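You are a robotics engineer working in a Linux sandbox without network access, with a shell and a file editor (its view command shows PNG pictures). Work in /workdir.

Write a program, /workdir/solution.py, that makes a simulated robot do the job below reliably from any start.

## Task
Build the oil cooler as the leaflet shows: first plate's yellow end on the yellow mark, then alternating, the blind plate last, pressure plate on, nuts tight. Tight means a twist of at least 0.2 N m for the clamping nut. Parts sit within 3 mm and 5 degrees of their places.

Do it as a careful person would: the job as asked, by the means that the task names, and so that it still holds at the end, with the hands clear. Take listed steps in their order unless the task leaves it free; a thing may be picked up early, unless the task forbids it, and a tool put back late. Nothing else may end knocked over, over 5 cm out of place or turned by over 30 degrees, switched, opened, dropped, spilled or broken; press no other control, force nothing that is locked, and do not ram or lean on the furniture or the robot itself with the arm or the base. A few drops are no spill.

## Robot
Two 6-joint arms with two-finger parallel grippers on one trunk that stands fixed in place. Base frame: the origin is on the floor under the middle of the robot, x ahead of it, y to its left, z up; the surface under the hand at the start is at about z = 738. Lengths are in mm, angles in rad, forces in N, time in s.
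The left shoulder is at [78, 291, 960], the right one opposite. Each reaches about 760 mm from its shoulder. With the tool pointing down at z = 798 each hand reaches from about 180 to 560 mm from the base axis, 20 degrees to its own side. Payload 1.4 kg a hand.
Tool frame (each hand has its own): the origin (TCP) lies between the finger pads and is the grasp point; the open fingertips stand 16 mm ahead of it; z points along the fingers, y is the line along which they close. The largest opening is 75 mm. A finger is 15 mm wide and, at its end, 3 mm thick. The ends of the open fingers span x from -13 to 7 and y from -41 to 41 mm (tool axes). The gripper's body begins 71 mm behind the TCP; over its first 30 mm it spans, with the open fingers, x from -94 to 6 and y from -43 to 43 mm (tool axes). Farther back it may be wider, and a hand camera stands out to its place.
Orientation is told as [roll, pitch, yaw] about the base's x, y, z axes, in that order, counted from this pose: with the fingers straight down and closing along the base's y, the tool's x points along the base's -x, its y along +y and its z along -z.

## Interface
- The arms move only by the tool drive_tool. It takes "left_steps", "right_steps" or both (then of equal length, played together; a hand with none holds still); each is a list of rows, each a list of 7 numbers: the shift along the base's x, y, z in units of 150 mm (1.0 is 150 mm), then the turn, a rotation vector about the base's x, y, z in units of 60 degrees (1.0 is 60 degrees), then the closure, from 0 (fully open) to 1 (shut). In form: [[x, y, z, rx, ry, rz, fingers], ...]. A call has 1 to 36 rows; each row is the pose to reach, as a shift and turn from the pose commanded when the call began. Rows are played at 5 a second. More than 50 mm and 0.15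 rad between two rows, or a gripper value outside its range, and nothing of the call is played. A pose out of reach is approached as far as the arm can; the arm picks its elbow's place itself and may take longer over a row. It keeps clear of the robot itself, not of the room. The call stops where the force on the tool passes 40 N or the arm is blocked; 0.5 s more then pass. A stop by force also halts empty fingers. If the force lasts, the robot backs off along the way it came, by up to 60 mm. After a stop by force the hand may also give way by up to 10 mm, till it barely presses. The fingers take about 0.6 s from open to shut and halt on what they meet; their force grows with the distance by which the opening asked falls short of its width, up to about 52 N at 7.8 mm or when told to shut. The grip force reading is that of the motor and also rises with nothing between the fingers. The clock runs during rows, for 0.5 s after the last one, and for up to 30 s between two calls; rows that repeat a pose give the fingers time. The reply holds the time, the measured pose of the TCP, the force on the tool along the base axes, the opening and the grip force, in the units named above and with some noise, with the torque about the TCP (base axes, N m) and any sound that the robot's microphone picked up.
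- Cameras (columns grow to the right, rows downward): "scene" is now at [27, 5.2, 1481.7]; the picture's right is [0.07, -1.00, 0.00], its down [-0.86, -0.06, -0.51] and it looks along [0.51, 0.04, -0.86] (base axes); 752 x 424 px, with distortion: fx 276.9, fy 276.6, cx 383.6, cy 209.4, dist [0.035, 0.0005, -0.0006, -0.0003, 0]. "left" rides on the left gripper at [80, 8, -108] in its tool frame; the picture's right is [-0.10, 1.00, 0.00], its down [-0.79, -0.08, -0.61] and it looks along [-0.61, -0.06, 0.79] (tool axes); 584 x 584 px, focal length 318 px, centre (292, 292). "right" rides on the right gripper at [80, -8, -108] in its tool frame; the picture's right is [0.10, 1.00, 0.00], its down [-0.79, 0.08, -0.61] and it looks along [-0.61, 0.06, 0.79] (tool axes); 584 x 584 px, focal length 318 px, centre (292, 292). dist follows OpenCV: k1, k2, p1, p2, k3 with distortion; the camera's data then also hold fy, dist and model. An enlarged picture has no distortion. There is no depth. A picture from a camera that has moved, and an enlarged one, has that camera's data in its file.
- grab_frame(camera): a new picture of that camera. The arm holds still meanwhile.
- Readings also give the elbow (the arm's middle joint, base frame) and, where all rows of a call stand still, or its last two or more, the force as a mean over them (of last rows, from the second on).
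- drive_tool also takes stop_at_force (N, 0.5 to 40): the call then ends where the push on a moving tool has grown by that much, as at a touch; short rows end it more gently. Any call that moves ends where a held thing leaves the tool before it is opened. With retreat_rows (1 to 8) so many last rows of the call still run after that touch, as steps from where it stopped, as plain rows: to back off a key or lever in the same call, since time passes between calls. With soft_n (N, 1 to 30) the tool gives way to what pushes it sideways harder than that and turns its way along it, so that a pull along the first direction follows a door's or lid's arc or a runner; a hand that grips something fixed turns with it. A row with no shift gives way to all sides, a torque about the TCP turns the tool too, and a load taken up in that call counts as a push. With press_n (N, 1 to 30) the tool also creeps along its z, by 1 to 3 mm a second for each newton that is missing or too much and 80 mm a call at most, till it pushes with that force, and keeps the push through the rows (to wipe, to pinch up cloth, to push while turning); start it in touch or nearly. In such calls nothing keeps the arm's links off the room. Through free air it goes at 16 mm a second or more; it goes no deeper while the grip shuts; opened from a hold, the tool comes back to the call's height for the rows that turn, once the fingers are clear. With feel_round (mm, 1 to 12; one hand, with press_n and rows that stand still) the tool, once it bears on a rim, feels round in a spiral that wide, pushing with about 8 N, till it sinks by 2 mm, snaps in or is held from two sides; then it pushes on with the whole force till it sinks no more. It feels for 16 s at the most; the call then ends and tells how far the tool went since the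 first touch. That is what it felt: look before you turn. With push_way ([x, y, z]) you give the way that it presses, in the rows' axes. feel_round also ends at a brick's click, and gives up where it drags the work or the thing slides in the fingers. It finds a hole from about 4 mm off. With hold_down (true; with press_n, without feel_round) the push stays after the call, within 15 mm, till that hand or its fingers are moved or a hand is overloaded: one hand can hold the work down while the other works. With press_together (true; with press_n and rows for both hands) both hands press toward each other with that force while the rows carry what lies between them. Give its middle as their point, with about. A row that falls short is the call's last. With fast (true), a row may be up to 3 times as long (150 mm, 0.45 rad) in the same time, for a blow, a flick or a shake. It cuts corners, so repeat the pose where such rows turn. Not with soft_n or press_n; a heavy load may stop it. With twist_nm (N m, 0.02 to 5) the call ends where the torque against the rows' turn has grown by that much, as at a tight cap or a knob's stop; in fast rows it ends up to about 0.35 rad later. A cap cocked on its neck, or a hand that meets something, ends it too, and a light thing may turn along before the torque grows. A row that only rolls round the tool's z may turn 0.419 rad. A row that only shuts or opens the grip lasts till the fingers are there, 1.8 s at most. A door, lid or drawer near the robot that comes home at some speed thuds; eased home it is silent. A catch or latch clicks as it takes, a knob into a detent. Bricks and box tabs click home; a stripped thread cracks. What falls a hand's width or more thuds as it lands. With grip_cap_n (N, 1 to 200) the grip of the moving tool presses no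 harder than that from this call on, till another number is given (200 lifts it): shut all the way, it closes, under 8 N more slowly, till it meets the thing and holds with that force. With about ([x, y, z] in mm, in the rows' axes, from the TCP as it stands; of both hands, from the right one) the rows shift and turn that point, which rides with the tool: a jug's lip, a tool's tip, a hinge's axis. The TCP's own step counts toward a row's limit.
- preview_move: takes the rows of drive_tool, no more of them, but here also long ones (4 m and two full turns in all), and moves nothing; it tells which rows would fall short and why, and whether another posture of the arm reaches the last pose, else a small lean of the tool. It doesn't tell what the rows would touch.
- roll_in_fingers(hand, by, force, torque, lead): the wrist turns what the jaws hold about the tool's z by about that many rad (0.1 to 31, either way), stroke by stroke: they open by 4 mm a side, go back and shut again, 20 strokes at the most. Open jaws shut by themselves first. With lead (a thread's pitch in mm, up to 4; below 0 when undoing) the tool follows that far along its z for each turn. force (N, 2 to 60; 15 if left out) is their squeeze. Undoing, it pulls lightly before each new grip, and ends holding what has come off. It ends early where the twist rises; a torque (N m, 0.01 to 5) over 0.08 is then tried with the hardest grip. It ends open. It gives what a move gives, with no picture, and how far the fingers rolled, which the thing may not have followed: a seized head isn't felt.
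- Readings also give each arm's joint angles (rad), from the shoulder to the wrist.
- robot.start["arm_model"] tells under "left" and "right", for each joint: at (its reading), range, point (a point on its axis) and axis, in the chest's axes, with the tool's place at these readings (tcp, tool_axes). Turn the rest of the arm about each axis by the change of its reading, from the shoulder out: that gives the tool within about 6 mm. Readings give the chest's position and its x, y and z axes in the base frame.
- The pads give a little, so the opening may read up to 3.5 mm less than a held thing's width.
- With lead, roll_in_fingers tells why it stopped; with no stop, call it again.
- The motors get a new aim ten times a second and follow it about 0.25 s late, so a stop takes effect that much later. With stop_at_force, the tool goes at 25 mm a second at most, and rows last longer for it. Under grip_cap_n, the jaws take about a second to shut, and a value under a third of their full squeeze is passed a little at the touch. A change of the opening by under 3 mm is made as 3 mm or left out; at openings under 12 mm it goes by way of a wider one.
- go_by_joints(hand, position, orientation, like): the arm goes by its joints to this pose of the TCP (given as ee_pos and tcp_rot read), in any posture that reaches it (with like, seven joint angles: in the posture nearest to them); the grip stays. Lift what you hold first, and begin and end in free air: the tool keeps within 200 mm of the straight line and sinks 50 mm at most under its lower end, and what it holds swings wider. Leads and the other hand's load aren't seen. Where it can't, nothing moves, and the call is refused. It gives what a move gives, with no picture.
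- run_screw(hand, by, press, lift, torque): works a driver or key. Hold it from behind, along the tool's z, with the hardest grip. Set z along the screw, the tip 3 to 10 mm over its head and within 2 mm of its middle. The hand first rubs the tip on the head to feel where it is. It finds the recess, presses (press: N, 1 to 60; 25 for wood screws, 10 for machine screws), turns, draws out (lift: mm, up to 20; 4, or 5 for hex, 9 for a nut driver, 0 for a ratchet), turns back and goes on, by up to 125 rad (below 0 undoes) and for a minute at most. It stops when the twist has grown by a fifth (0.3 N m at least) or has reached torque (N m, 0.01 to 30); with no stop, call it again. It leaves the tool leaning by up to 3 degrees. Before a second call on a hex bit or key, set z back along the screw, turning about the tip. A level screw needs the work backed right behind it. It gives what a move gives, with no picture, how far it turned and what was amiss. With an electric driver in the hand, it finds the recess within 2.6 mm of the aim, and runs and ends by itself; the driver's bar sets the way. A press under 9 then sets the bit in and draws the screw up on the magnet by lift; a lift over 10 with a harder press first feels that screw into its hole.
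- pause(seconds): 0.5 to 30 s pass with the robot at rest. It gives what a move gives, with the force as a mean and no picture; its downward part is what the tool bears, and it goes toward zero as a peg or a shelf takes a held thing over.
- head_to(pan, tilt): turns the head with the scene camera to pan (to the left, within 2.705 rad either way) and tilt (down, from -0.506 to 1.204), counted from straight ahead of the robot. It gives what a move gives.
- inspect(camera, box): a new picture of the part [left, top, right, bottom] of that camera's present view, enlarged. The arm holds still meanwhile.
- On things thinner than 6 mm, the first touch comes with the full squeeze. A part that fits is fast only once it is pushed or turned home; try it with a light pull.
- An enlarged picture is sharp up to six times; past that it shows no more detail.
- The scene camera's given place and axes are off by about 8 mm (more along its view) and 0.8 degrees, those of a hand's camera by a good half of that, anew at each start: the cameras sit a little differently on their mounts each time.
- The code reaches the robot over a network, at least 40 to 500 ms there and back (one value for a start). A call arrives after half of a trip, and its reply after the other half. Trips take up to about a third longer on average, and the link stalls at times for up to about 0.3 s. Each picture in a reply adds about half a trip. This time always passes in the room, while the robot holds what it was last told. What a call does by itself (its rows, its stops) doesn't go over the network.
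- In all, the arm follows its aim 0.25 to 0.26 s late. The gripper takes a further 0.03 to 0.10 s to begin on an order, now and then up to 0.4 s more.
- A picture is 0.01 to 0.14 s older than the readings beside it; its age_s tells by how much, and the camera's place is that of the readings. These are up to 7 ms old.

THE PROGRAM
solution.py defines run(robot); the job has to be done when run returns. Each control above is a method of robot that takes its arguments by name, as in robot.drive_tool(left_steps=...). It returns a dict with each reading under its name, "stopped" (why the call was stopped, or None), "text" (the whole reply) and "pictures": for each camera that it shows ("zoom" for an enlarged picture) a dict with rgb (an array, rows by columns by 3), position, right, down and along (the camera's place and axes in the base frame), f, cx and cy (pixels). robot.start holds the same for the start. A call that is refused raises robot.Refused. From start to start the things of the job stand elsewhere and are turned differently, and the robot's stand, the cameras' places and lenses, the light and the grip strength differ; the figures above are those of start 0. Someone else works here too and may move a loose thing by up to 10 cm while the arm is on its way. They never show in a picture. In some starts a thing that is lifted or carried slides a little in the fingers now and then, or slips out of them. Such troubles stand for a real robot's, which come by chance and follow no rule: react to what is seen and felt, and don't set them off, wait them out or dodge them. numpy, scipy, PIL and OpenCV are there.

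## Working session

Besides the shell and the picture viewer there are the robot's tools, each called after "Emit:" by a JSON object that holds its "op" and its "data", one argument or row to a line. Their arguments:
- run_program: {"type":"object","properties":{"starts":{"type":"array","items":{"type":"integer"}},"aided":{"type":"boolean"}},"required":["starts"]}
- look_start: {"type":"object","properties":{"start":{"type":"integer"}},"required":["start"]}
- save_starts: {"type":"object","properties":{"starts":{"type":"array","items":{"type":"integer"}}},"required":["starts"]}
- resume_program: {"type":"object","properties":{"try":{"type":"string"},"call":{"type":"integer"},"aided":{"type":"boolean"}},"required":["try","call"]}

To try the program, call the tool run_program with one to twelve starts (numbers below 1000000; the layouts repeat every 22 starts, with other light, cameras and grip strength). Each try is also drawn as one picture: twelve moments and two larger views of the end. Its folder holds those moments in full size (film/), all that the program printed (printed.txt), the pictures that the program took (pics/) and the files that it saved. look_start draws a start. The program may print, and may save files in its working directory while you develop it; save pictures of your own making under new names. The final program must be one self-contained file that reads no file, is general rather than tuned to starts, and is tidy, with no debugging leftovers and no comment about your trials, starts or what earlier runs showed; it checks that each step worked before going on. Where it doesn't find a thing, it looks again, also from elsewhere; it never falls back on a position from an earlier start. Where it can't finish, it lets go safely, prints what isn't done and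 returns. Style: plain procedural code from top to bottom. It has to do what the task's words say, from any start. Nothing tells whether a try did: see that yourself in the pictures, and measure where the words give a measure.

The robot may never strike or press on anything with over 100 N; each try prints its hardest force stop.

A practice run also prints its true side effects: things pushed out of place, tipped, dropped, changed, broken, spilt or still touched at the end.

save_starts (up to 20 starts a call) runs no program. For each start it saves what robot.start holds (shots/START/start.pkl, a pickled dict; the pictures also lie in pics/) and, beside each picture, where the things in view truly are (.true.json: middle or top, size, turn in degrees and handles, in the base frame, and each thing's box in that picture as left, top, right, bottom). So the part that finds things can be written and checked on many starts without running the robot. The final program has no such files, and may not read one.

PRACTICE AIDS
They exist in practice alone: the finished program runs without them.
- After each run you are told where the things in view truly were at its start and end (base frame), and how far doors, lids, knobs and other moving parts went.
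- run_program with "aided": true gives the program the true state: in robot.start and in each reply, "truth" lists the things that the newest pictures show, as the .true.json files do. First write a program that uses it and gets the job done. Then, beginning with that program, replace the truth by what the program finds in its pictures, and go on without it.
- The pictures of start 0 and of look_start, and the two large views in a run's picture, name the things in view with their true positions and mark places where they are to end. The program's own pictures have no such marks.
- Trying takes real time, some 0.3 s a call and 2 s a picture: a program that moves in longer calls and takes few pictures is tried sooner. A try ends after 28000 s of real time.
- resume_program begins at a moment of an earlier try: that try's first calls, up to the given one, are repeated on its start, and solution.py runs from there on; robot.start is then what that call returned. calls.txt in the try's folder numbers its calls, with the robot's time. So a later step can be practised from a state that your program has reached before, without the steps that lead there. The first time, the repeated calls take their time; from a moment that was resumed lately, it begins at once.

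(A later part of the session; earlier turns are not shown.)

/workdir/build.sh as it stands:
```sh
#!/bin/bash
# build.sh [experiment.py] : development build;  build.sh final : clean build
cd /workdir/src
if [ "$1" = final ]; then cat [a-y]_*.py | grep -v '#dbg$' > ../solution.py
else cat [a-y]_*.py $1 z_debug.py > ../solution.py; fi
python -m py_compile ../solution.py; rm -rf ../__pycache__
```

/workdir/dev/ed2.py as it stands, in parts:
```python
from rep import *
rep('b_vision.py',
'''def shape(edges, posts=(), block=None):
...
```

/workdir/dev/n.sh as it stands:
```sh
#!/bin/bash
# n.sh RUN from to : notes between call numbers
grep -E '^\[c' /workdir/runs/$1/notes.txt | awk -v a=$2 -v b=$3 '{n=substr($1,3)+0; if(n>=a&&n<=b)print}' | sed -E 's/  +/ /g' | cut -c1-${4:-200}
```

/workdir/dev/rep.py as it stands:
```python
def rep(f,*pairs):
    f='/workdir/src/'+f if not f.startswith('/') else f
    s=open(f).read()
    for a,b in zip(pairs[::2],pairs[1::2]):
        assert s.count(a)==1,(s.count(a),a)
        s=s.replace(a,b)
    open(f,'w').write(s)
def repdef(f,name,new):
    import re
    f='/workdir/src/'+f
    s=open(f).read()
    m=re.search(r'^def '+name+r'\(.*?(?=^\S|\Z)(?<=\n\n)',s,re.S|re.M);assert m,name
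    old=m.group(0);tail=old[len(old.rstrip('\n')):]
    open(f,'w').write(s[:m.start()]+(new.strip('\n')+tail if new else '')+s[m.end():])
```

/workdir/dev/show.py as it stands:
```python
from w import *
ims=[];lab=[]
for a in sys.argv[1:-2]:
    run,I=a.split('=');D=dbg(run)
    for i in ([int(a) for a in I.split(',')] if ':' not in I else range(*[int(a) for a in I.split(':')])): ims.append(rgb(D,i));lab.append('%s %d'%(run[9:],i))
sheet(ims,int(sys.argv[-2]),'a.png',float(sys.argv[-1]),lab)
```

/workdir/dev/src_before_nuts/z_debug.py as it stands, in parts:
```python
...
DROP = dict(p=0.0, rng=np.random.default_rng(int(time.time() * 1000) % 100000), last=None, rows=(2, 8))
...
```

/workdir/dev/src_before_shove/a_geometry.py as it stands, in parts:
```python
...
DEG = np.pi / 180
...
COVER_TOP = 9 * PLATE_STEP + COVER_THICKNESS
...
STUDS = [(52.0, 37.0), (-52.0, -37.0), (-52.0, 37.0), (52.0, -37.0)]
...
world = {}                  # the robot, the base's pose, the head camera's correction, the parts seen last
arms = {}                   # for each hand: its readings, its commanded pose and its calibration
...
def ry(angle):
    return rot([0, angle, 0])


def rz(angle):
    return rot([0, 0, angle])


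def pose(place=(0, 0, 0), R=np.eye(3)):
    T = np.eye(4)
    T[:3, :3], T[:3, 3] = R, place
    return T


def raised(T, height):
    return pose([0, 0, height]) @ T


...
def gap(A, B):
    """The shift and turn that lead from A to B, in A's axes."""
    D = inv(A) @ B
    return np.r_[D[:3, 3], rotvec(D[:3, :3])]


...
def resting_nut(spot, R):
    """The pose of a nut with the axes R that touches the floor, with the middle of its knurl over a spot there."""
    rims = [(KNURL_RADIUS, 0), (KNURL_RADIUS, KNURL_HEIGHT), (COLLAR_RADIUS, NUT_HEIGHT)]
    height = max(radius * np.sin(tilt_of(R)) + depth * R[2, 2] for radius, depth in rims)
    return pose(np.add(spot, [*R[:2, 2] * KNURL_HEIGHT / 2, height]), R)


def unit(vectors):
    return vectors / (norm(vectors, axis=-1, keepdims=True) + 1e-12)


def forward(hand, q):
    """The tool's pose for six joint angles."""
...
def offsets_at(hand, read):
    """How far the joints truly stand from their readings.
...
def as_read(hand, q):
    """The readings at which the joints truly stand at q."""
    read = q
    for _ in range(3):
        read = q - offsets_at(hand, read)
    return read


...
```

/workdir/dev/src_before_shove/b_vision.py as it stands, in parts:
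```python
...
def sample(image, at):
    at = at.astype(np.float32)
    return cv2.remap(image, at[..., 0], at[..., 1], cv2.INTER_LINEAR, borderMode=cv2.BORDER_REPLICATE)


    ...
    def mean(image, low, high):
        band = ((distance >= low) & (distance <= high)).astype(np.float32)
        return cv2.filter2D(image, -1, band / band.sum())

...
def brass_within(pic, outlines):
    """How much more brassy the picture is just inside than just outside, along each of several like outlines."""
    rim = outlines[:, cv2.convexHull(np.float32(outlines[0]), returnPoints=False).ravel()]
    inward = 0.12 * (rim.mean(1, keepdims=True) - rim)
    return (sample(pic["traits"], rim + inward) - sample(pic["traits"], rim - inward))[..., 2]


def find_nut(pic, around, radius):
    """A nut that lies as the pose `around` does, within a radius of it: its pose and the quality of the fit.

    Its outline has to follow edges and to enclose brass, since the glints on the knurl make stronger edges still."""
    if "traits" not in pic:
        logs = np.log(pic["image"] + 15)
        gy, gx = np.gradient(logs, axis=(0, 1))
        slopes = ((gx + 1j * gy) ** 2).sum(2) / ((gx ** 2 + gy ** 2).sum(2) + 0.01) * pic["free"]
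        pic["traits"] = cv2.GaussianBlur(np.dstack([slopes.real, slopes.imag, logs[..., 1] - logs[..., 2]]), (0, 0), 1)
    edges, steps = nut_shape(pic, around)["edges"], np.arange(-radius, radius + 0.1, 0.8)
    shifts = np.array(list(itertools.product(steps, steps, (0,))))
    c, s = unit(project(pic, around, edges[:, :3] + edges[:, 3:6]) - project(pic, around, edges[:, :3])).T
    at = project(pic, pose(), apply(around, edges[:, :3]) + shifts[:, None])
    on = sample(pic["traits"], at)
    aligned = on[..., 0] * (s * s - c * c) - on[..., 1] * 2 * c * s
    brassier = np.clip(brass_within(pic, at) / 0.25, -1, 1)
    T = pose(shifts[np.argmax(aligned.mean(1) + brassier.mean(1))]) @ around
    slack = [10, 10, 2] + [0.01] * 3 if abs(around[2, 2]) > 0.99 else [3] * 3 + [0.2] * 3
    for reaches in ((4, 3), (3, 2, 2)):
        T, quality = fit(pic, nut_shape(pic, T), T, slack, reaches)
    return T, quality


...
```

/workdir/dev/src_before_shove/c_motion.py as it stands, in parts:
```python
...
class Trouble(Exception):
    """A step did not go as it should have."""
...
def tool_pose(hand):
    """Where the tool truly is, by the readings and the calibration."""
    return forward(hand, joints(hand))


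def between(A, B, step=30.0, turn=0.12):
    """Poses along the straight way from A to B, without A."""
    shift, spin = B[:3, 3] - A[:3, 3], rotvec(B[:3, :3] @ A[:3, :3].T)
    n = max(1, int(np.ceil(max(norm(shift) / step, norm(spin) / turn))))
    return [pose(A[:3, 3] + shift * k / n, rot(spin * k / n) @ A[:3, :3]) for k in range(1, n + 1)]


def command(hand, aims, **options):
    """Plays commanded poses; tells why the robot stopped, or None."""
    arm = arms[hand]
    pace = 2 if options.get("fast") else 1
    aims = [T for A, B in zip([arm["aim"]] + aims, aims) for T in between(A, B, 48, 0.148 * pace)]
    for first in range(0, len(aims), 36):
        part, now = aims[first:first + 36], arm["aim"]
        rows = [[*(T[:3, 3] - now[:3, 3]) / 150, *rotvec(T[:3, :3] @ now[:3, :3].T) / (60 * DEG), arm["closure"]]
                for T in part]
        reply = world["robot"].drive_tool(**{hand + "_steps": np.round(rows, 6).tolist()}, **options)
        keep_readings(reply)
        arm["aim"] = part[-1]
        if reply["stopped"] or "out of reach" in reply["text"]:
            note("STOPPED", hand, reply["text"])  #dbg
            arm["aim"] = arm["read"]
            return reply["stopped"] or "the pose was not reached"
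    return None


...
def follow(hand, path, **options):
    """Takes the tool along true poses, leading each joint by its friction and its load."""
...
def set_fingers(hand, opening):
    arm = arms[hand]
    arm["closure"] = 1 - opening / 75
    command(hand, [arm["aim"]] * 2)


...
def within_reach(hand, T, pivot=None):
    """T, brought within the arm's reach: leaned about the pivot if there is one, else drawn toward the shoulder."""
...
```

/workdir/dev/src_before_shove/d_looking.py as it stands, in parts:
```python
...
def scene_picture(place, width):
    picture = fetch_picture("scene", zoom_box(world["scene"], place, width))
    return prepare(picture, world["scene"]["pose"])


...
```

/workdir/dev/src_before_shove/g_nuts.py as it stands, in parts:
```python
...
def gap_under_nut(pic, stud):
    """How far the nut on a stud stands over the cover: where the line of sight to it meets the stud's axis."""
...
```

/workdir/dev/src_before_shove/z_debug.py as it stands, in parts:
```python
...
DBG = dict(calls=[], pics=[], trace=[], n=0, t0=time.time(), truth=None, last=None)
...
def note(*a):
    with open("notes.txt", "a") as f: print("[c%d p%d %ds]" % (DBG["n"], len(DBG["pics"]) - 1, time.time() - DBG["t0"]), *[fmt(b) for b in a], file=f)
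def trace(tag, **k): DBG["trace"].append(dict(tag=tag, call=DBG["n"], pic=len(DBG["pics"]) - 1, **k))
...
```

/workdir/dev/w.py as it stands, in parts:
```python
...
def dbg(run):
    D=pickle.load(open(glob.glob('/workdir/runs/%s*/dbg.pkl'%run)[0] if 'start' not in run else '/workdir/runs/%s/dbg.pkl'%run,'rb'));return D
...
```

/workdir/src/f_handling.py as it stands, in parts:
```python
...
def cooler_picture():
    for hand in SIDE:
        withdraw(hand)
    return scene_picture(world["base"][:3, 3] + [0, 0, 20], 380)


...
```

```bash
cd /workdir/dev
cat > e18.py <<'EOF'

# practice only: collects pictures of fallen nuts; the truth names the spots
_pick_up = pick_up
DROPS = dict(n=0, rng=None, studs=set(), true={}, grid=False)
def pick_up(hand, kind, part, grip, T):
    _pick_up(hand, kind, part, grip, T)
    if kind != "nut": return
    rng = DROPS["rng"] = DROPS["rng"] or np.random.default_rng(int(abs(world["base"][0, 3]) * 1000))
    key = len(world["studs taken"])
    if key in DROPS["studs"]: return
    DROPS["studs"].add(key)
    arm = arms[hand]; now = tool_pose(hand)
    follow(hand, between(now, within_reach(hand, raised(now, rng.uniform(30, 90)) @ pose(R=ry(rng.uniform(0.2, 0.7))))))
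    now = tool_pose(hand); arm["closure"] = max(0, 1 - (arm["opening"] + 5) / 75)
    follow(hand, [within_reach(hand, pose([*rng.normal(0, 8, 2), 25]) @ now)] * 2)
    set_fingers(hand, 0)
    raise Trouble("FORCED DROP " + kind)
def run_nut_down(stud): gap_under_nut(cooler_picture(), stud)
def tighten_nuts(attempt): pass
def survey_nuts(views, thorough):
    n = len(DBG["pics"]); first = n - len(views)
    true = {tuple(t["centre"]): t for p in DBG["pics"][first:] for t in p["truth"] or [] if "clamping nut" in t["name"]}
    trace("survey", first=first, n=len(views), true=true, parts={k: list(v) for k, v in world["parts"].items()}, top=world["top"], middles=[m for m, _ in views], poses=[p["pose"] for _, p in views])
    world["studs taken"] = []
    for c, t in true.items():
        if c[2] < world["table"] - 20: continue
        under = [stud for stud in STUDS if norm(gap(world["base"], pose(c))[:2] - stud) < 11 and t["tilt"] < 25]
        world["studs taken"] += under
        if under: continue
        spot = np.array([c[0] - 2, c[1], world["table"] if c[2] < world["table"] + 60 else world["base"][2, 3] + COVER_TOP])
        pic = scene_picture(spot, 380)
        T, q = max((find_nut(pic, resting_nut(spot, rz(yaw * DEG) @ ry(t["tilt"] * DEG)), 10) for yaw in range(0, 360, 20 if 3 < t["tilt"] < 177 else 360)), key=lambda r: r[1])
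        note("true nut", c, t["tilt"], T, q); trace("nut", spot=spot, true=t, T=T, q=q)
        world["parts"]["nut"].append(dict(pose=T, blind=False))
    if world["top"] and world["top"][0] == "cover" and not DROPS["grid"]:
        DROPS["grid"] = True
        for x in (330, 510, 690):
            for y in (-450, -150, 150, 450):
                scene_picture(np.array([x, world["base"][1, 3] + y, world["table"]]), 380); trace("grid")
_survey = survey
def survey(by_hand=False):
    return _survey(by_hand or len(DROPS["studs"]) > len(world["studs taken"]))
_look_at_lying = look_at_lying
def look_at_lying(hand, kind, T, radius):
    seen = None
    try:
        seen = _look_at_lying(hand, kind, T, radius); return seen
    finally:
        if kind == "nut": trace("lying", T=T, radius=radius, seen=seen, cam=tool_pose(hand) @ arms[hand]["mount"])
EOF
cat > ed15.py <<'EOF'
from rep import *
rep('b_vision.py','''    return (sample(pic["traits"], rim + inward) - sample(pic["traits"], rim - inward))[..., 2]
''','''    change = (sample(pic["traits"], rim + inward) - sample(pic["traits"], rim - inward))[..., 2:]
    return np.sum(change * unit(np.maximum(change.mean(1, keepdims=True), 0.01)), 2)
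''','np.dstack([slopes.real, slopes.imag, logs[..., 1] - logs[..., 2]])','np.dstack([slopes.real, slopes.imag, -np.diff(logs)])')
EOF
python ed15.py; cd ..; ./build.sh ../dev/e18.py
```

```text
(no output)
```

Emit:
{"op": "run_program", "data": {
  "starts": [327,349,333,12,14,345,332],
  "aided": true
}}

```text
start 327: the program ran to its end; ended at 1580 s after 754 calls; force stops 0; side effects: pc nut on the floor; picture: runs/045_start327/film.png
truly, at the start (base frame, mm): channel plate middle [410.0, 390.0, 761.0], turned -100.0 degrees; channel plate middle [497.0, 375.0, 761.0], turned -100.0 degrees; channel plate middle [584.0, 360.0, 761.0], turned -100.0 degrees; channel plate middle [671.0, 346.0, 761.0], turned -100.0 degrees; channel plate middle [338.0, -91.0, 761.0], turned -98.0 degrees; channel plate middle [425.0, -103.0, 761.0], turned -98.0 degrees; channel plate middle [513.0, -115.0, 761.0], turned -98.0 degrees; channel plate middle [600.0, -126.0, 761.0], turned -98.0 degrees; blind plate middle [646.0, 139.0, 761.0], turned -96.0 degrees; pressure plate middle [387.0, 136.0, 762.0], turned -102.0 degrees; clamping nut middle [535.0, 505.0, 753.0], turned -28.0 degrees; clamping nut middle [636.0, 490.0, 753.0], turned -84.0 degrees; clamping nut middle [346.0, -263.0, 753.0], turned -65.0 degrees; clamping nut middle [522.0, -263.0, 753.0], turned -109.0 degrees; distance tube middle [404.0, -478.0, 827.0], turned -96.0 degrees; drive shaft middle [410.0, -420.0, 831.0], turned -96.0 degrees
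truly, at the end (base frame, mm): channel plate middle [526.0, 108.0, 810.0], turned 84.0 degrees; channel plate middle [525.0, 107.0, 803.0], turned 84.0 degrees; channel plate middle [525.0, 108.0, 806.0], turned -96.0 degrees; channel plate middle [526.0, 107.0, 799.0], turned -96.0 degrees; pressure plate middle [525.0, 108.0, 849.0], turned -96.0 degrees; clamping nut middle [365.0, 535.0, 13.0], turned 98.0 degrees; clamping nut middle [494.0, 163.0, 856.0], turned -22.0 degrees; clamping nut middle [568.0, 155.0, 856.0], turned -27.0 degrees; clamping nut middle [556.0, 52.0, 856.0], turned -70.0 degrees; filter candle middle [367.0, -556.0, 816.0], turned -96.0 degrees; filter candle middle [361.0, -612.0, 816.0], turned -96.0 degrees; bronze bush middle [284.0, -626.0, 759.0], turned -96.0 degrees; retaining cap middle [304.0, -497.0, 752.0], turned -96.0 degrees; distance tube middle [404.0, -478.0, 827.0], turned -96.0 degrees; filter candle middle [423.0, -563.0, 816.0], turned -96.0 degrees; drive shaft middle [410.0, -420.0, 831.0], turned -96.0 degrees
Looking again: FORCED DROP nut.
Looking again: FORCED DROP nut.
Looking again: FORCED DROP nut.
Looking again: the nut is not where it was.
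Looking again: no nut was found that a hand can get at.
Looking again: no nut was found that a hand can get at.
Looking again: no nut was found that a hand can get at.
Looking again: no nut was found that a hand can get at.
Looking again: no nut was found that a hand can get at.
Looking again: no nut was found that a hand can get at.
Looking again: no nut was found that a hand can get at.
Looking again: no nut was found that a hand can get at.
Looking again: no nut was found that a hand can get at.
Looking again: no nut was found that a hand can get at.
Stopped: the step failed ten times. Not done: nut 4, tightening the nuts.

start 349: the program ran to its end; ended at 1082 s after 596 calls; force stops 0; side effects: none; picture: runs/045_start349/film.png
truly, at the start (base frame, mm): channel plate middle [410.0, 390.0, 761.0], turned -100.0 degrees; channel plate middle [497.0, 375.0, 761.0], turned -100.0 degrees; channel plate middle [584.0, 360.0, 761.0], turned -100.0 degrees; channel plate middle [671.0, 346.0, 761.0], turned -100.0 degrees; channel plate middle [338.0, -91.0, 761.0], turned -98.0 degrees; channel plate middle [425.0, -103.0, 761.0], turned -98.0 degrees; channel plate middle [513.0, -115.0, 761.0], turned -98.0 degrees; channel plate middle [600.0, -126.0, 761.0], turned -98.0 degrees; blind plate middle [646.0, 139.0, 761.0], turned -96.0 degrees; pressure plate middle [387.0, 136.0, 762.0], turned -102.0 degrees; clamping nut middle [535.0, 505.0, 753.0], turned -28.0 degrees; clamping nut middle [636.0, 490.0, 753.0], turned -84.0 degrees; clamping nut middle [346.0, -263.0, 753.0], turned -65.0 degrees; clamping nut middle [522.0, -263.0, 753.0], turned -109.0 degrees; distance tube middle [404.0, -478.0, 827.0], turned -96.0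 degrees; drive shaft middle [410.0, -420.0, 831.0], turned -96.0 degrees
truly, at the end (base frame, mm): 
Looking again: FORCED DROP nut.
Looking again: no nut was found that a hand can get at.
Looking again: no nut was found that a hand can get at.
Looking again: no nut was found that a hand can get at.
Looking again: no nut was found that a hand can get at.
Looking again: no nut was found that a hand can get at.
Looking again: no nut was found that a hand can get at.
Looking again: no nut was found that a hand can get at.
Looking again: no nut was found that a hand can get at.
Looking again: no nut was found that a hand can get at.
Stopped: the step failed ten times. Not done: nut 1, nut 2, nut 3, nut 4, tightening the nuts.

start 333: the program ran to its end; ended at 1586 s after 701 calls; force stops 0; side effects: none; picture: runs/045_start333/film.png
truly, at the start (base frame, mm): channel plate middle [303.0, 372.0, 755.0], turned -85.0 degrees; channel plate middle [391.0, 380.0, 755.0], turned -85.0 degrees; channel plate middle [479.0, 387.0, 755.0], turned -85.0 degrees; channel plate middle [567.0, 394.0, 755.0], turned -85.0 degrees; channel plate middle [354.0, -138.0, 755.0], turned -85.0 degrees; channel plate middle [442.0, -130.0, 755.0], turned -85.0 degrees; channel plate middle [529.0, -122.0, 755.0], turned -85.0 degrees; channel plate middle [617.0, -114.0, 755.0], turned -85.0 degrees; blind plate middle [592.0, 168.0, 755.0], turned -84.0 degrees; pressure plate middle [340.0, 140.0, 756.0], turned -86.0 degrees; clamping nut middle [390.0, 506.0, 747.0], turned -86.0 degrees; clamping nut middle [531.0, 533.0, 747.0], turned -83.0 degrees; clamping nut middle [551.0, -292.0, 747.0], turned -116.0 degrees; clamping nut middle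 [648.0, -261.0, 747.0], turned -104.0 degrees; drive shaft middle [494.0, -407.0, 825.0], turned -84.0 degrees; distance tube middle [487.0, -349.0, 821.0], turned -84.0 degrees
truly, at the end (base frame, mm): 
Looking again: FORCED DROP nut.
Looking again: FORCED DROP nut.
Looking again: FORCED DROP nut.
Looking again: no nut was found that a hand can get at.
Looking again: no nut was found that a hand can get at.
Looking again: no nut was found that a hand can get at.
Looking again: no nut was found that a hand can get at.
Looking again: no nut was found that a hand can get at.
Looking again: no nut was found that a hand can get at.
Looking again: no nut was found that a hand can get at.
Looking again: no nut was found that a hand can get at.
Looking again: no nut was found that a hand can get at.
Stopped: the step failed ten times. Not done: nut 3, nut 4, tightening the nuts.

start 12: the program ran to its end; ended at 4404 s after 2873 calls; force stops 0; side effects: none; picture: runs/045_start12/film.png
truly, at the start (base frame, mm): channel plate middle [351.0, 294.0, 754.0], turned -86.0 degrees; channel plate middle [439.0, 300.0, 754.0], turned -86.0 degrees; channel plate middle [527.0, 306.0, 754.0], turned -86.0 degrees; channel plate middle [615.0, 312.0, 754.0], turned -86.0 degrees; channel plate middle [390.0, -173.0, 754.0], turned -94.0 degrees; channel plate middle [478.0, -180.0, 754.0], turned -94.0 degrees; channel plate middle [566.0, -187.0, 754.0], turned -94.0 degrees; channel plate middle [653.0, -193.0, 754.0], turned -94.0 degrees; blind plate middle [644.0, 65.0, 754.0], turned -82.0 degrees; pressure plate middle [377.0, 53.0, 755.0], turned -91.0 degrees; clamping nut middle [445.0, 446.0, 746.0], turned 69.0 degrees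; clamping nut middle [546.0, 462.0, 746.0], turned -102.0 degrees; clamping nut middle [412.0, -314.0, 746.0], turned 178.0 degrees; clamping nut middle [682.0, -325.0, 746.0], turned -97.0 degrees; distance tube middle [481.0, -414.0, 820.0], turned -88.0 degrees; drive shaft middle [483.0, -472.0, 824.0], turned -88.0 degrees
truly, at the end (base frame, mm): channel plate middle [524.0, 66.0, 799.0], turned -88.0 degrees; channel plate middle [524.0, 66.0, 795.0], turned 92.0 degrees; channel plate middle [525.0, 66.0, 792.0], turned -88.0 degrees; channel plate middle [526.0, 66.0, 815.0], turned -88.0 degrees; channel plate middle [525.0, 66.0, 803.0], turned 92.0 degrees; channel plate middle [526.0, 67.0, 807.0], turned -88.0 degrees; channel plate middle [524.0, 66.0, 811.0], turned 92.0 degrees; pressure plate middle [525.0, 66.0, 842.0], turned -88.0 degrees; clamping nut middle [398.0, 408.0, 746.0], turned -149.0 degrees; clamping nut middle [561.0, 204.0, 746.0], turned 29.0 degrees; clamping nut middle [563.0, 16.0, 849.0], turned 179.0 degrees; clamping nut middle [682.0, -325.0, 746.0], turned -97.0 degrees; retaining cap middle [389.0, -562.0, 745.0], turned -88.0 degrees; filter candle middle [459.0, -612.0, 809.0], turned -88.0 degrees; distance tube middle [485.0, -530.0, 820.0], turned -88.0 degrees; drive shaft middle [483.0, -472.0, 824.0], turned -88.0 degrees
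Looking again: the plate has left the fingers.
Looking again: the left arm was stopped: stopped in row 5 (left hand): the held thing left the tool; the commanded pose is now the measured one.
Looking again: the left arm was stopped: stopped in row 6 (left hand): the held thing left the tool; the commanded pose is now the measured one.
Looking again: the fingers did not get down beside the plate.
Looking again: the left arm was stopped: stopped in row 3 (left hand): the held thing left the tool; the commanded pose is now the measured one.
Looking again: FORCED DROP nut.
Looking again: the left arm was stopped: the pose was not reached.
Looking again: the left arm was stopped: stopped in row 14 (left hand): the held thing left the tool; the commanded pose is now the measured one.
Looking again: the fingers did not get down beside the nut.
Looking again: the fingers did not get down beside the nut.
Looking again: the fingers did not get down beside the nut.
Looking again: the fingers did not get down beside the nut.
Looking again: the fingers did not get down beside the nut.
Looking again: the fingers did not get down beside the nut.
Looking again: the fingers did not get down beside the nut.
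Looking again: the fingers did not get down beside the nut.
Looking again: the fingers did not get down beside the nut.
Looking again: the fingers did not get down beside the nut.
Stopped: the step failed ten times. Not done: nut 2, nut 3, nut 4, tightening the nuts.

start 14: the program ran to its end; ended at 1151 s after 561 calls; force stops 0; side effects: none; picture: runs/045_start14/film.png
truly, at the start (base frame, mm): channel plate middle [363.0, 327.0, 762.0], turned -94.0 degrees; channel plate middle [451.0, 322.0, 762.0], turned -94.0 degrees; channel plate middle [539.0, 316.0, 762.0], turned -94.0 degrees; channel plate middle [626.0, 310.0, 762.0], turned -94.0 degrees; channel plate middle [351.0, -163.0, 762.0], turned -92.0 degrees; channel plate middle [439.0, -165.0, 762.0], turned -92.0 degrees; channel plate middle [527.0, -167.0, 762.0], turned -92.0 degrees; channel plate middle [615.0, -170.0, 762.0], turned -92.0 degrees; blind plate middle [627.0, 99.0, 762.0], turned -84.0 degrees; pressure plate middle [372.0, 89.0, 763.0], turned -85.0 degrees; clamping nut middle [375.0, 456.0, 754.0], turned -104.0 degrees; clamping nut middle [664.0, 460.0, 754.0], turned -101.0 degrees; clamping nut middle [349.0, -310.0, 754.0], turned 154.0 degrees; clamping nut middle [556.0, -343.0, 754.0], turned -86.0 degrees; distance tube middle [465.0, -395.0, 828.0], turned -89.0 degrees; drive shaft middle [465.0, -453.0, 832.0], turned -89.0 degrees
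truly, at the end (base frame, mm): 
Looking again: FORCED DROP nut.
Looking again: no nut was found that a hand can get at.
Looking again: no nut was found that a hand can get at.
Looking again: no nut was found that a hand can get at.
Looking again: no nut was found that a hand can get at.
Looking again: no nut was found that a hand can get at.
Looking again: no nut was found that a hand can get at.
Looking again: no nut was found that a hand can get at.
Looking again: no nut was found that a hand can get at.
Looking again: no nut was found that a hand can get at.
Stopped: the step failed ten times. Not done: nut 1, nut 2, nut 3, nut 4, tightening the nuts.

start 345: the program ran to its end; ended at 1030 s after 633 calls; force stops 0; side effects: none; picture: runs/045_start345/film.png
truly, at the start (base frame, mm): channel plate middle [353.0, 291.0, 746.0], turned -92.0 degrees; channel plate middle [441.0, 288.0, 746.0], turned -92.0 degrees; channel plate middle [529.0, 286.0, 746.0], turned -92.0 degrees; channel plate middle [617.0, 283.0, 746.0], turned -92.0 degrees; channel plate middle [333.0, -206.0, 746.0], turned -90.0 degrees; channel plate middle [421.0, -206.0, 746.0], turned -90.0 degrees; channel plate middle [509.0, -206.0, 746.0], turned -90.0 degrees; channel plate middle [597.0, -206.0, 746.0], turned -90.0 degrees; blind plate middle [614.0, 73.0, 746.0], turned -83.0 degrees; pressure plate middle [361.0, 65.0, 747.0], turned -89.0 degrees; clamping nut middle [359.0, 418.0, 738.0], turned -73.0 degrees; clamping nut middle [524.0, 415.0, 738.0], turned -101.0 degrees; clamping nut middle [449.0, -363.0, 738.0], turned -108.0 degrees; clamping nut middle [548.0, -362.0, 738.0], turned -58.0 degrees; plate rest middle [465.0,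 -206.0, 737.0], turned -90.0 degrees; plate rest middle [485.0, 287.0, 737.0], turned -92.0 degrees
truly, at the end (base frame, mm): channel plate middle [494.0, 44.0, 792.0], turned -91.0 degrees; channel plate middle [495.0, 45.0, 788.0], turned 89.0 degrees; channel plate middle [494.0, 44.0, 784.0], turned -92.0 degrees; channel plate middle [496.0, 44.0, 804.0], turned 88.0 degrees; channel plate middle [496.0, 44.0, 800.0], turned -92.0 degrees; channel plate middle [495.0, 44.0, 796.0], turned 89.0 degrees; channel plate middle [496.0, 44.0, 807.0], turned -92.0 degrees; pressure plate middle [495.0, 43.0, 834.0], turned -91.0 degrees; clamping nut middle [530.0, -9.0, 841.0], turned -165.0 degrees; clamping nut middle [456.0, -7.0, 841.0], turned 91.0 degrees; clamping nut middle [459.0, 97.0, 841.0], turned 159.0 degrees; clamping nut middle [533.0, 95.0, 841.0], turned -14.0 degrees; distance tube middle [421.0, -549.0, 812.0], turned -92.0 degrees; retaining cap middle [323.0, -577.0, 738.0], turned -92.0 degrees; filter candle middle [391.0, -631.0, 802.0], turned -92.0 degrees; drive shaft middle [423.0, -491.0, 817.0], turned -92.0 degrees
Looking again: FORCED DROP nut.
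Looking again: FORCED DROP nut.
Looking again: FORCED DROP nut.
Looking again: FORCED DROP nut.

start 332: the program ran to its end; ended at 1582 s after 783 calls; force stops 0; side effects: pc nut on the floor; picture: runs/045_start332/film.png
truly, at the start (base frame, mm): channel plate middle [374.0, 325.0, 760.0], turned -88.0 degrees; channel plate middle [462.0, 327.0, 760.0], turned -88.0 degrees; channel plate middle [550.0, 330.0, 760.0], turned -88.0 degrees; channel plate middle [638.0, 332.0, 760.0], turned -88.0 degrees; channel plate middle [393.0, -157.0, 760.0], turned -80.0 degrees; channel plate middle [480.0, -141.0, 760.0], turned -80.0 degrees; channel plate middle [566.0, -125.0, 760.0], turned -80.0 degrees; channel plate middle [653.0, -109.0, 760.0], turned -80.0 degrees; blind plate middle [647.0, 119.0, 760.0], turned -80.0 degrees; pressure plate middle [376.0, 81.0, 761.0], turned -85.0 degrees; clamping nut middle [433.0, 477.0, 752.0], turned 38.0 degrees; clamping nut middle [494.0, 499.0, 752.0], turned -89.0 degrees; clamping nut middle [414.0, -295.0, 752.0], turned -110.0 degrees; clamping nut middle [525.0, -319.0, 752.0], turned -86.0 degrees; distance tube middle [518.0, -377.0, 826.0], turned -85.0 degrees; drive shaft middle [523.0, -435.0, 831.0], turned -85.0 degrees
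truly, at the end (base frame, mm): channel plate middle [533.0, 105.0, 806.0], turned -85.0 degrees; channel plate middle [533.0, 105.0, 802.0], turned 95.0 degrees; channel plate middle [532.0, 105.0, 798.0], turned -85.0 degrees; channel plate middle [531.0, 106.0, 810.0], turned 95.0 degrees; channel plate middle [533.0, 105.0, 814.0], turned -85.0 degrees; pressure plate middle [532.0, 106.0, 848.0], turned -85.0 degrees; clamping nut middle [491.0, 153.0, 855.0], turned -80.0 degrees; clamping nut middle [574.0, 56.0, 855.0], turned -144.0 degrees; clamping nut middle [565.0, 160.0, 855.0], turned -53.0 degrees; retaining cap middle [435.0, -531.0, 752.0], turned -85.0 degrees; filter candle middle [508.0, -577.0, 816.0], turned -85.0 degrees; bronze bush middle [440.0, -661.0, 759.0], turned -85.0 degrees; distance tube middle [529.0, -493.0, 826.0], turned -85.0 degrees; filter candle middle [513.0, -633.0, 816.0], turned -85.0 degrees; drive shaft middle [523.0, -435.0, 831.0], turned -85.0 degrees; distance tube middle [518.0, -377.0, 826.0], turned -85.0 degrees
Looking again: FORCED DROP nut.
Looking again: FORCED DROP nut.
Looking again: FORCED DROP nut.
Looking again: no nut was found that a hand can get at.
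Looking again: no nut was found that a hand can get at.
Looking again: no nut was found that a hand can get at.
Looking again: no nut was found that a hand can get at.
Looking again: no nut was found that a hand can get at.
Looking again: no nut was found that a hand can get at.
Looking again: no nut was found that a hand can get at.
Looking again: no nut was found that a hand can get at.
Looking again: no nut was found that a hand can get at.
Looking again: no nut was found that a hand can get at.
Stopped: the step failed ten times. Not done: nut 4, tightening the nuts.
```

```bash
cd /workdir; ls -la runs/045*/dbg.pkl | awk '{print $5,$9}'; for s in 349 333 14; do echo == $s; grep -E 'PLAN nut|TROUBLE|true nut|CHECKPOINT 11|MOVED' runs/045_start$s/notes.txt | sed -n '/CHECKPOINT 11/,$p' | sed -E 's/  +/ /g; s/\(\(\(.*//' | cut -c1-150 | awk '/no nut was/{n++} n<1' | tail -8; done
```

```text
77058559 runs/045_start12/dbg.pkl
38854578 runs/045_start14/dbg.pkl
54808824 runs/045_start327/dbg.pkl
54479933 runs/045_start332/dbg.pkl
46399515 runs/045_start333/dbg.pkl
46302507 runs/045_start345/dbg.pkl
42645580 runs/045_start349/dbg.pkl
== 349
[c435 p126 643s] CHECKPOINT 11
[c435 p126 644s] PLAN nut [-52. -37. 60.] [535.36 502.84 759.95 -0.14 0.16 0.01] left [ -5.24 -3.02 1.76 180. 34. -150. ] 
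[c453 p131 665s] TROUBLE FORCED DROP nut 
== 333
[c493 p176 972s] true nut (648.00, -261.00, 747.00) 0 [ 647.41 -261.15 754.23 -0.06 0.11 0. ] 0.81
[c493 p176 1057s] PLAN nut [ 52. -37. 60.] [ 450.44 -302.46 754.06 -0.03 0.06 -0.01] right [ 0.26 0.97 3.3 180. 0. -105. ] [ 396.11 -133.88 754.97 0. 
[c523 p188 1174s] true nut (362.00, 452.00, 747.00) 180 [361.44 451.22 738.46 179.89 -0.19 179.99] 0.75
[c524 p189 1175s] true nut (399.00, -133.00, 747.00) 0 [ 399.11 -133.49 753.74 0.12 -0.03 -0.01] 0.92
[c525 p190 1176s] true nut (648.00, -261.00, 747.00) 0 [ 647.48 -261.17 754.15 -0.02 0.1 0. ] 0.81
[c525 p190 1178s] PLAN nut [ 52. -37. 60.] [ 399.11 -133.49 753.74 0.12 -0.03 -0.01] left [ -2.6 2.6 2.78 180. 22. 135. ] 
[c554 p200 1225s] PLAN nut [52. 37. 60.] [ 647.48 -261.17 754.15 -0.02 0.1 0. ] right [ -7.14 0. 1.07 180. 40. 180. ] 
[c570 p205 1247s] TROUBLE FORCED DROP nut 
== 14
[c402 p129 717s] CHECKPOINT 11
[c402 p129 718s] PLAN nut [-52. -37. 60.] [374.23 455.5 760.28 -0.1 0.05 -0. ] left [ -6.05 0. 1.76 180. 34. 180. ] 
[c418 p134 738s] TROUBLE FORCED DROP nut 
```

```bash
cd /workdir/dev && cat > t102.py <<'EOF'
from w import *
for s in (349,333,14,327,332,12,345):
    D=dbg('045_start%d'%s);last=None;print('==',s)
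    for i,(name,k,r) in enumerate(D['calls']):
        if 'truth' not in r: continue
        t=r['truth']
        key='EMPTY' if not t else None
        if key!=last: print(' call',i+1,name,k if name!='drive_tool' else '',key,str(r.get('text'))[:200].replace('\n','|') if key else '')
        last=key
EOF
python t102.py | head -40; grep -A3 "FORCED DROP" ../runs/045_start14/notes.txt | cut -c1-300
```

```text
== 349
 call 452 drive_tool  EMPTY time_s: 619.5|left_ee_pos: [505.8, 478.3, 866.9]|left_tcp_rot: [-0.065, -0.056, 0.494]|left_ft_force: [6.9, 2.1, -0.6]|left_torque: [0.02, 0.03, 0.02]|left_gripper_width: 29.9|left_grasp_force: 0.0|le
== 333
 call 569 drive_tool  EMPTY time_s: 1072.4|left_ee_pos: [198.2, 516.8, 1007.8]|left_tcp_rot: [-0.052, 0.019, -0.007]|left_ft_force: [-1.5, -2.5, -1.5]|left_torque: [-0.01, -0.05, 0.02]|left_gripper_width: 39.7|left_grasp_force: 
== 14
 call 417 drive_tool  EMPTY time_s: 670.9|left_ee_pos: [398.3, 452.6, 856.6]|left_tcp_rot: [-0.037, -0.167, 0.0]|left_ft_force: [-1.7, -1.3, 0.1]|left_torque: [-0.02, -0.03, -0.02]|left_gripper_width: 29.4|left_grasp_force: 0.0|
== 327
== 332
== 12
== 345
[c418 p134 738s] TROUBLE FORCED DROP nut (((515.00, 84.00, 807.00), -89.00, 0), ((516.00, 85.00, 803.00), 90.00, 0), ((515.00, 85.00, 800.00), -89.00, 0), ((516.00, 84.00, 827.00), 91.00, 0), ((515.00, 84.00, 811.00), 91.00, 0), ((517.00, 85.00, 815.00), -89.00, 0), ((516.00, 85.00, 819.00), 90.00, 
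[c447 p153 816s] SURVEY ((plate, ()), (cover, ()), (nut, ())) ()
[c447 p153 820s] TROUBLE no nut was found that a hand can get at (((515.00, 84.00, 807.00), -89.00, 0), ((516.00, 85.00, 803.00), 90.00, 0), ((515.00, 85.00, 800.00), -89.00, 0), ((516.00, 84.00, 827.00), 91.00, 0), ((515.00, 84.00, 811.00), 91.00, 0), ((517.00, 85.00, 815.00), -89.00, 0), ((516.00,
[c461 p160 890s] SURVEY ((plate, ()), (cover, ()), (nut, ())) ()
```

```bash
cd /workdir/dev && python show.py 045_start14=136 045_start349=133 045_start333=208 045_start12=700 2 0.8; grep -E 'PLAN|TROUBLE|true nut|MOVED|down' ../runs/045_start12/notes.txt | sed -n '/FORCED/,$p' | sed -E 's/  +/ /g; s/\(\(\(.*//' | grep -v "682.00\|412.00" | cut -c1-190 | head -34
```

```text
[c695 p208 1244s] TROUBLE FORCED DROP nut 
[c703 p211 1254s] TROUBLE the left arm was stopped: the pose was not reached 
[c720 p219 1350s] true nut (398.00, 408.00, 746.00) 180 [ 397.72 407.34 737.8 179.97 -0.06 -179.99] 0.85
[c721 p220 1351s] true nut (546.00, 462.00, 746.00) 0 [544.95 460.85 753.66 -0.18 0.13 -0.01] 0.85
[c735 p234 1365s] PLAN nut [-52. -37. 60.] [544.95 460.85 753.66 -0.18 0.13 -0.01] left [ -5.84 -1.57 1.76 -180. 34. -165. ] 
[c757 p238 1387s] down [0.76 1. 0.21] 118.18
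[c761 p239 1395s] TROUBLE the left arm was stopped: stopped in row 14 (left hand): the held thing left the tool; the commanded pose is now the measured one 
[c778 p247 1480s] true nut (398.00, 408.00, 746.00) 180 [ 397.7 407.31 737.84 179.99 -0.05 -179.99] 0.85
[c779 p248 1481s] true nut (561.00, 204.00, 746.00) 180 [560.29 204.2 737.01 179.87 -0.05 179.99] 0.75
[c781 p250 1484s] PLAN nut [-52. -37. 60.] [ 410.99 -313.52 752.98 0.11 0.07 -0. ] right [ -6.18 -3.57 1.07 180. 40. -150. ] 
[c801 p254 1505s] down [0.59 0.99 0.8 ] 240.03
[c820 p260 1563s] PLAN nut [ 52. -37. 60.] [ 679.94 -325.34 753.55 0.06 0.22 -0.02] right [ -7.14 0. 1.07 180. 40. 180. ] [ 432.28 -176.16 753.5 0. 0. 0. ]
[c868 p265 1610s] down [4.02 1.47 0.18] 32.05
[c915 p269 1642s] down [6.84 2.79 0.76] 32.76
[c962 p273 1675s] down [6.66 2.59 0.64] 31.50
[c1009 p277 1708s] down [3.92 1.57 0.13] 32.71
[c1009 p277 1708s] TROUBLE the fingers did not get down beside the nut 
[c1017 p281 1734s] true nut (398.00, 408.00, 746.00) 180 [ 397.71 407.29 737.86 -179.99 -0.03 -179.99] 0.83
[c1018 p282 1735s] true nut (561.00, 204.00, 746.00) 180 [560.31 204.22 736.98 179.87 -0.05 179.99] 0.74
[c1019 p283 1767s] PLAN nut [ 52. -37. 60.] [ 679.96 -325.37 753.53 0.01 0.18 -0.02] right [ -7.14 0. 1.07 180. 40. 180. ] [ 432.28 -176.16 753.5 0. 0. 0. ]
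[c1068 p288 1817s] down [4.9 2.78 0.18] 32.35
[c1115 p292 1850s] down [4.29 3.01 0.3 ] 32.88
[c1162 p296 1883s] down [5.84 2.42 0.42] 31.98
[c1209 p300 1916s] down [4.53 2.6 0.23] 31.22
[c1209 p300 1916s] TROUBLE the fingers did not get down beside the nut 
[c1217 p304 1940s] true nut (398.00, 408.00, 746.00) 180 [ 397.68 407.26 737.93 179.95 -0.03 -179.99] 0.83
[c1218 p305 1941s] true nut (561.00, 204.00, 746.00) 180 [560.33 204.22 736.95 179.89 -0.04 179.99] 0.75
[c1219 p306 1969s] PLAN nut [ 52. -37. 60.] [ 679.87 -325.3 753.64 0.07 0.19 -0.02] right [ -7.14 0. 1.07 180. 40. 180. ] [ 432.28 -176.16 753.5 0. 0. 0. ]
[c1259 p310 2008s] down [4.23 2.7 0.11] 33.14
[c1306 p314 2040s] down [2.94 3.19 0.06] 33.72
[c1353 p318 2075s] down [6.55 3.19 0.64] 33.07
[c1400 p322 2109s] down [6.26 3.23 0.33] 33.12
[c1400 p322 2109s] TROUBLE the fingers did not get down beside the nut 
[c1418 p330 2170s] true nut (398.00, 408.00, 746.00) 180 [ 397.72 407.31 737.83 179.99 -0.03 -179.99] 0.85Traceback (most recent call last):
  File "/workdir/dev/show.py", line 5, in <module>
    for i in ([int(a) for a in I.split(',')] if ':' not in I else range(*[int(a) for a in I.split(':')])): ims.append(rgb(D,i));lab.append('%s %d'%(run[9:],i))
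                                                                                                                      ~~~^^^^^
  File "/workdir/dev/w.py", line 17, in rgb
    def rgb(D,i): return np.ascontiguousarray(cv2.imdecode(D['pics'][i]['rgb'],1)[...,::-1])
                                                           ~~~~~~~~~^^^
IndexError: list index out of range
```

View /workdir/dev/a.png

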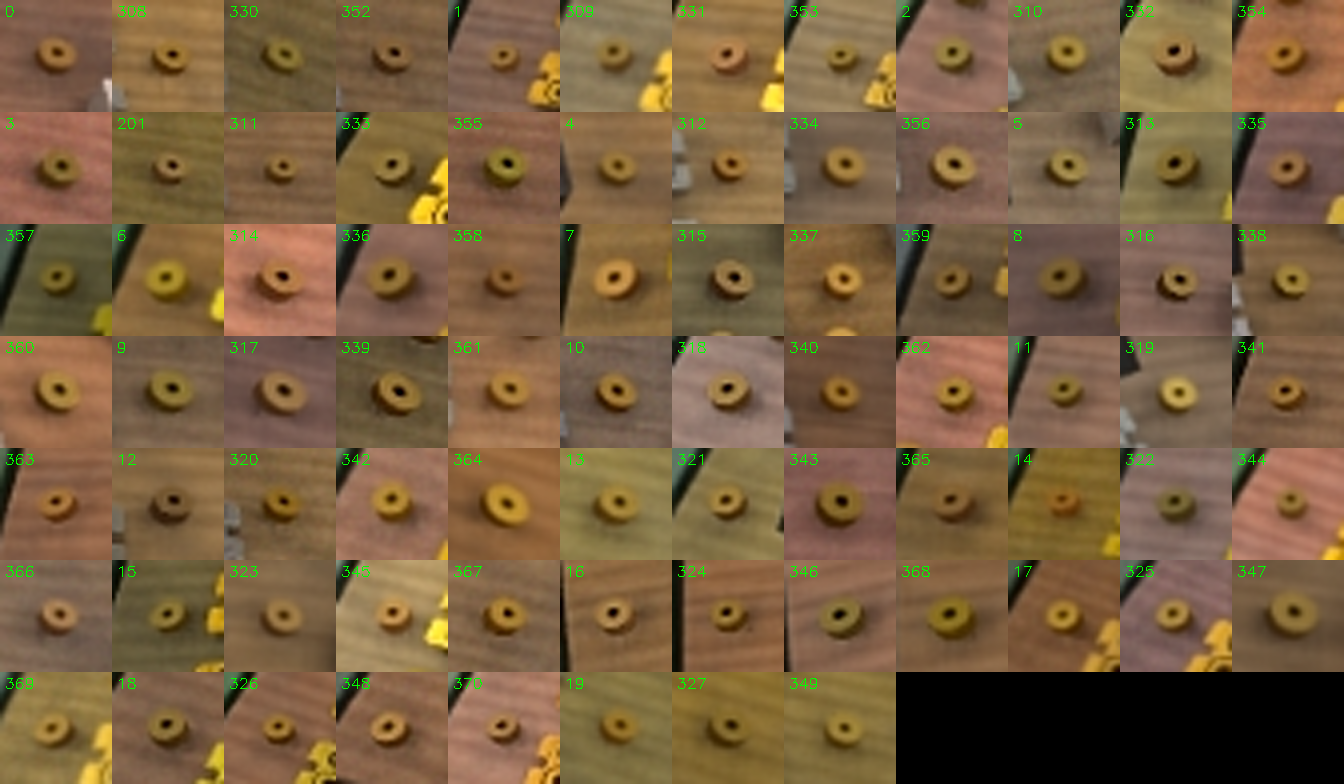

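```bash
cd /workdir/dev && cat > t103.py <<'EOF'
from w import *
D=dbg('045_start12');arms.update(D['arms']);world.update(D['world'])
np.set_printoptions(precision=1)
print(arms['right']['offsets']/DEG)
for t in D['trace']:
    if t['tag']=='follow' and 822<=t['call']<=836:
        q=t['q'];r=as_read('right',q);c=D['calls'][t['call']-1][2]
        print(t['call'],'q',q[1:4]/DEG,'read wanted',r[1:4]/DEG,'resid',(r+offsets_at('right',r)-q)[1:4]/DEG,'got',np.array(c['right_joint angles'])[[1,3,4]]/DEG,'end-q',(t['end']-q)/DEG,'bias',t['bias'][1:4]/DEG,(forward('right',t['end'])-forward('right',q))[:3,3])
EOF
python t103.py; ./n.sh 045_start12 820 868 150
```

```text
[ 0.   1.1  0.6 -3.5  0.8 -3.9]
823 q [63.5 60.7 16.3] read wanted [67.7 52.2 23.2] resid [-0.  0. -0.] got [66.5 55.4 20.9] end-q [ 0.1 -1.   2.8 -2.   0.1  0.1] bias [ 1.1 -1.4  1.4] [-4.2  0.6 -2.9]
824 q [63.5 60.7 16.3] read wanted [67.7 52.2 23.2] resid [-0.  0. -0.] got [66.6 55.4 20.9] end-q [ 0.1 -0.8  2.8 -2.   0.2  0.2] bias [ 1.2 -1.4  1.4] [-4.5  0.2 -4.2]
825 q [63.5 60.7 16.3] read wanted [67.7 52.2 23.2] resid [-0.  0. -0.] got [67.1 54.7 21.5] end-q [ 0.  -0.3  2.1 -1.4  0.2  0.2] bias [ 1.3 -1.4  1.4] [-4.9  0.2 -6.5]
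826 q [63.5 60.7 16.3] read wanted [67.7 52.2 23.2] resid [-0.  0. -0.] got [67.  54.9 21.5] end-q [ 0.  -0.5  2.4 -1.7  0.2  0.2] bias [ 1.3 -1.4  1.4] [-5.1  0.2 -6.3]
827 q [63.5 60.7 16.3] read wanted [67.7 52.2 23.2] resid [-0.  0. -0.] got [67.  54.9 21.4] end-q [ 0.  -0.4  2.2 -1.4  0.2  0.1] bias [ 1.4 -1.4  1.4] [-5.1  0.3 -6.4]
828 q [63.5 60.7 16.3] read wanted [67.7 52.2 23.2] resid [-0.  0. -0.] got [67.  54.9 21.5] end-q [ 0.  -0.4  2.2 -1.4  0.2  0.1] bias [ 1.4 -1.4  1.4] [-5.1  0.3 -6.4]
829 q [63.5 60.7 16.3] read wanted [67.7 52.2 23.2] resid [-0.  0. -0.] got [67.  54.9 21.5] end-q [ 0.  -0.4  2.2 -1.4  0.2  0.1] bias [ 1.4 -1.4  1.4] [-5.1  0.3 -6.4]
830 q [63.5 60.7 16.3] read wanted [67.7 52.2 23.2] resid [-0.  0. -0.] got [67.  54.9 21.5] end-q [ 0.  -0.4  2.2 -1.4  0.2  0.1] bias [ 1.4 -1.4  1.4] [-5.1  0.3 -6.4]
832 q [63.4 60.7 16.5] read wanted [67.6 52.1 23.4] resid [-0.  0. -0.] got [67.  54.9 21.5] end-q [ 0.1 -0.3  2.3 -1.6  0.3  0.2] bias [ 1.4 -1.4  1.4] [-4.8  0.9 -7. ]
833 q [63.4 60.7 16.5] read wanted [67.6 52.1 23.4] resid [-0.  0. -0.] got [67.1 54.9 21.5] end-q [ 0.1 -0.3  2.3 -1.6  0.3  0.2] bias [ 1.4 -1.4  1.4] [-4.8  0.9 -7.1]
834 q [63.4 60.7 16.5] read wanted [67.6 52.1 23.4] resid [-0.  0. -0.] got [67.1 55.1 21.4] end-q [-0.  -0.3  2.5 -1.8 -0.   0.2] bias [ 1.4 -1.4  1.4] [-5.6  0.1 -8.3]
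835 q [63.4 60.7 16.5] read wanted [67.6 52.1 23.4] resid [-0.  0. -0.] got [67.1 55.1 21.4] end-q [-0.  -0.3  2.4 -1.7 -0.1  0.2] bias [ 1.4 -1.4  1.4] [-5.6  0.1 -8.1]
836 q [63.4 60.7 16.5] read wanted [67.6 52.1 23.4] resid [-0.  0. -0.] got [67.  55.1 21.4] end-q [-0.  -0.3  2.4 -1.7 -0.   0.2] bias [ 1.4 -1.4  1.4] [-5.6  0.1 -7.9]
[c820 p260 1536s] base [ 0.11 0.27 0.06 0.23 -0. 0.06] 0.91
[c820 p260 1536s] GAP [ 0.04 -0. 7.17] 0.91 (((563.00, 16.00, 849.00), 179.00, 0))
[c820 p260 1536s] CHECKPOINT 12
[c820 p260 1563s] PLAN nut [ 52. -37. 60.] [ 679.94 -325.34 753.55 0.06 0.22 -0.02] right [ -7.14 0. 1.07 180. 40. 180. ] [ 432.28 -176.16 753.5 0. 0.
[c822 p261 1578s] lying nut [-1.84 2.5 -0.07 -0.11 0.24 0.02] 0.92
[c831 p262 1585s] lying nut [-0.38 -0.91 0.47 -0.04 0.08 0.01] 0.93
[c840 p263 1591s] lying nut [ 0.16 0.5 -0.21 -0.04 -0.01 0.02] 0.89
[c849 p264 1597s] lying nut [ 0.08 0.06 0.09 -0.04 0.01 0.01] 0.91
[c858 p265 1603s] lying nut [-0.6 -0.39 0.06 0.13 0.05 0.01] 0.92
[c868 p265 1610s] down [4.02 1.47 0.18] 32.05
```

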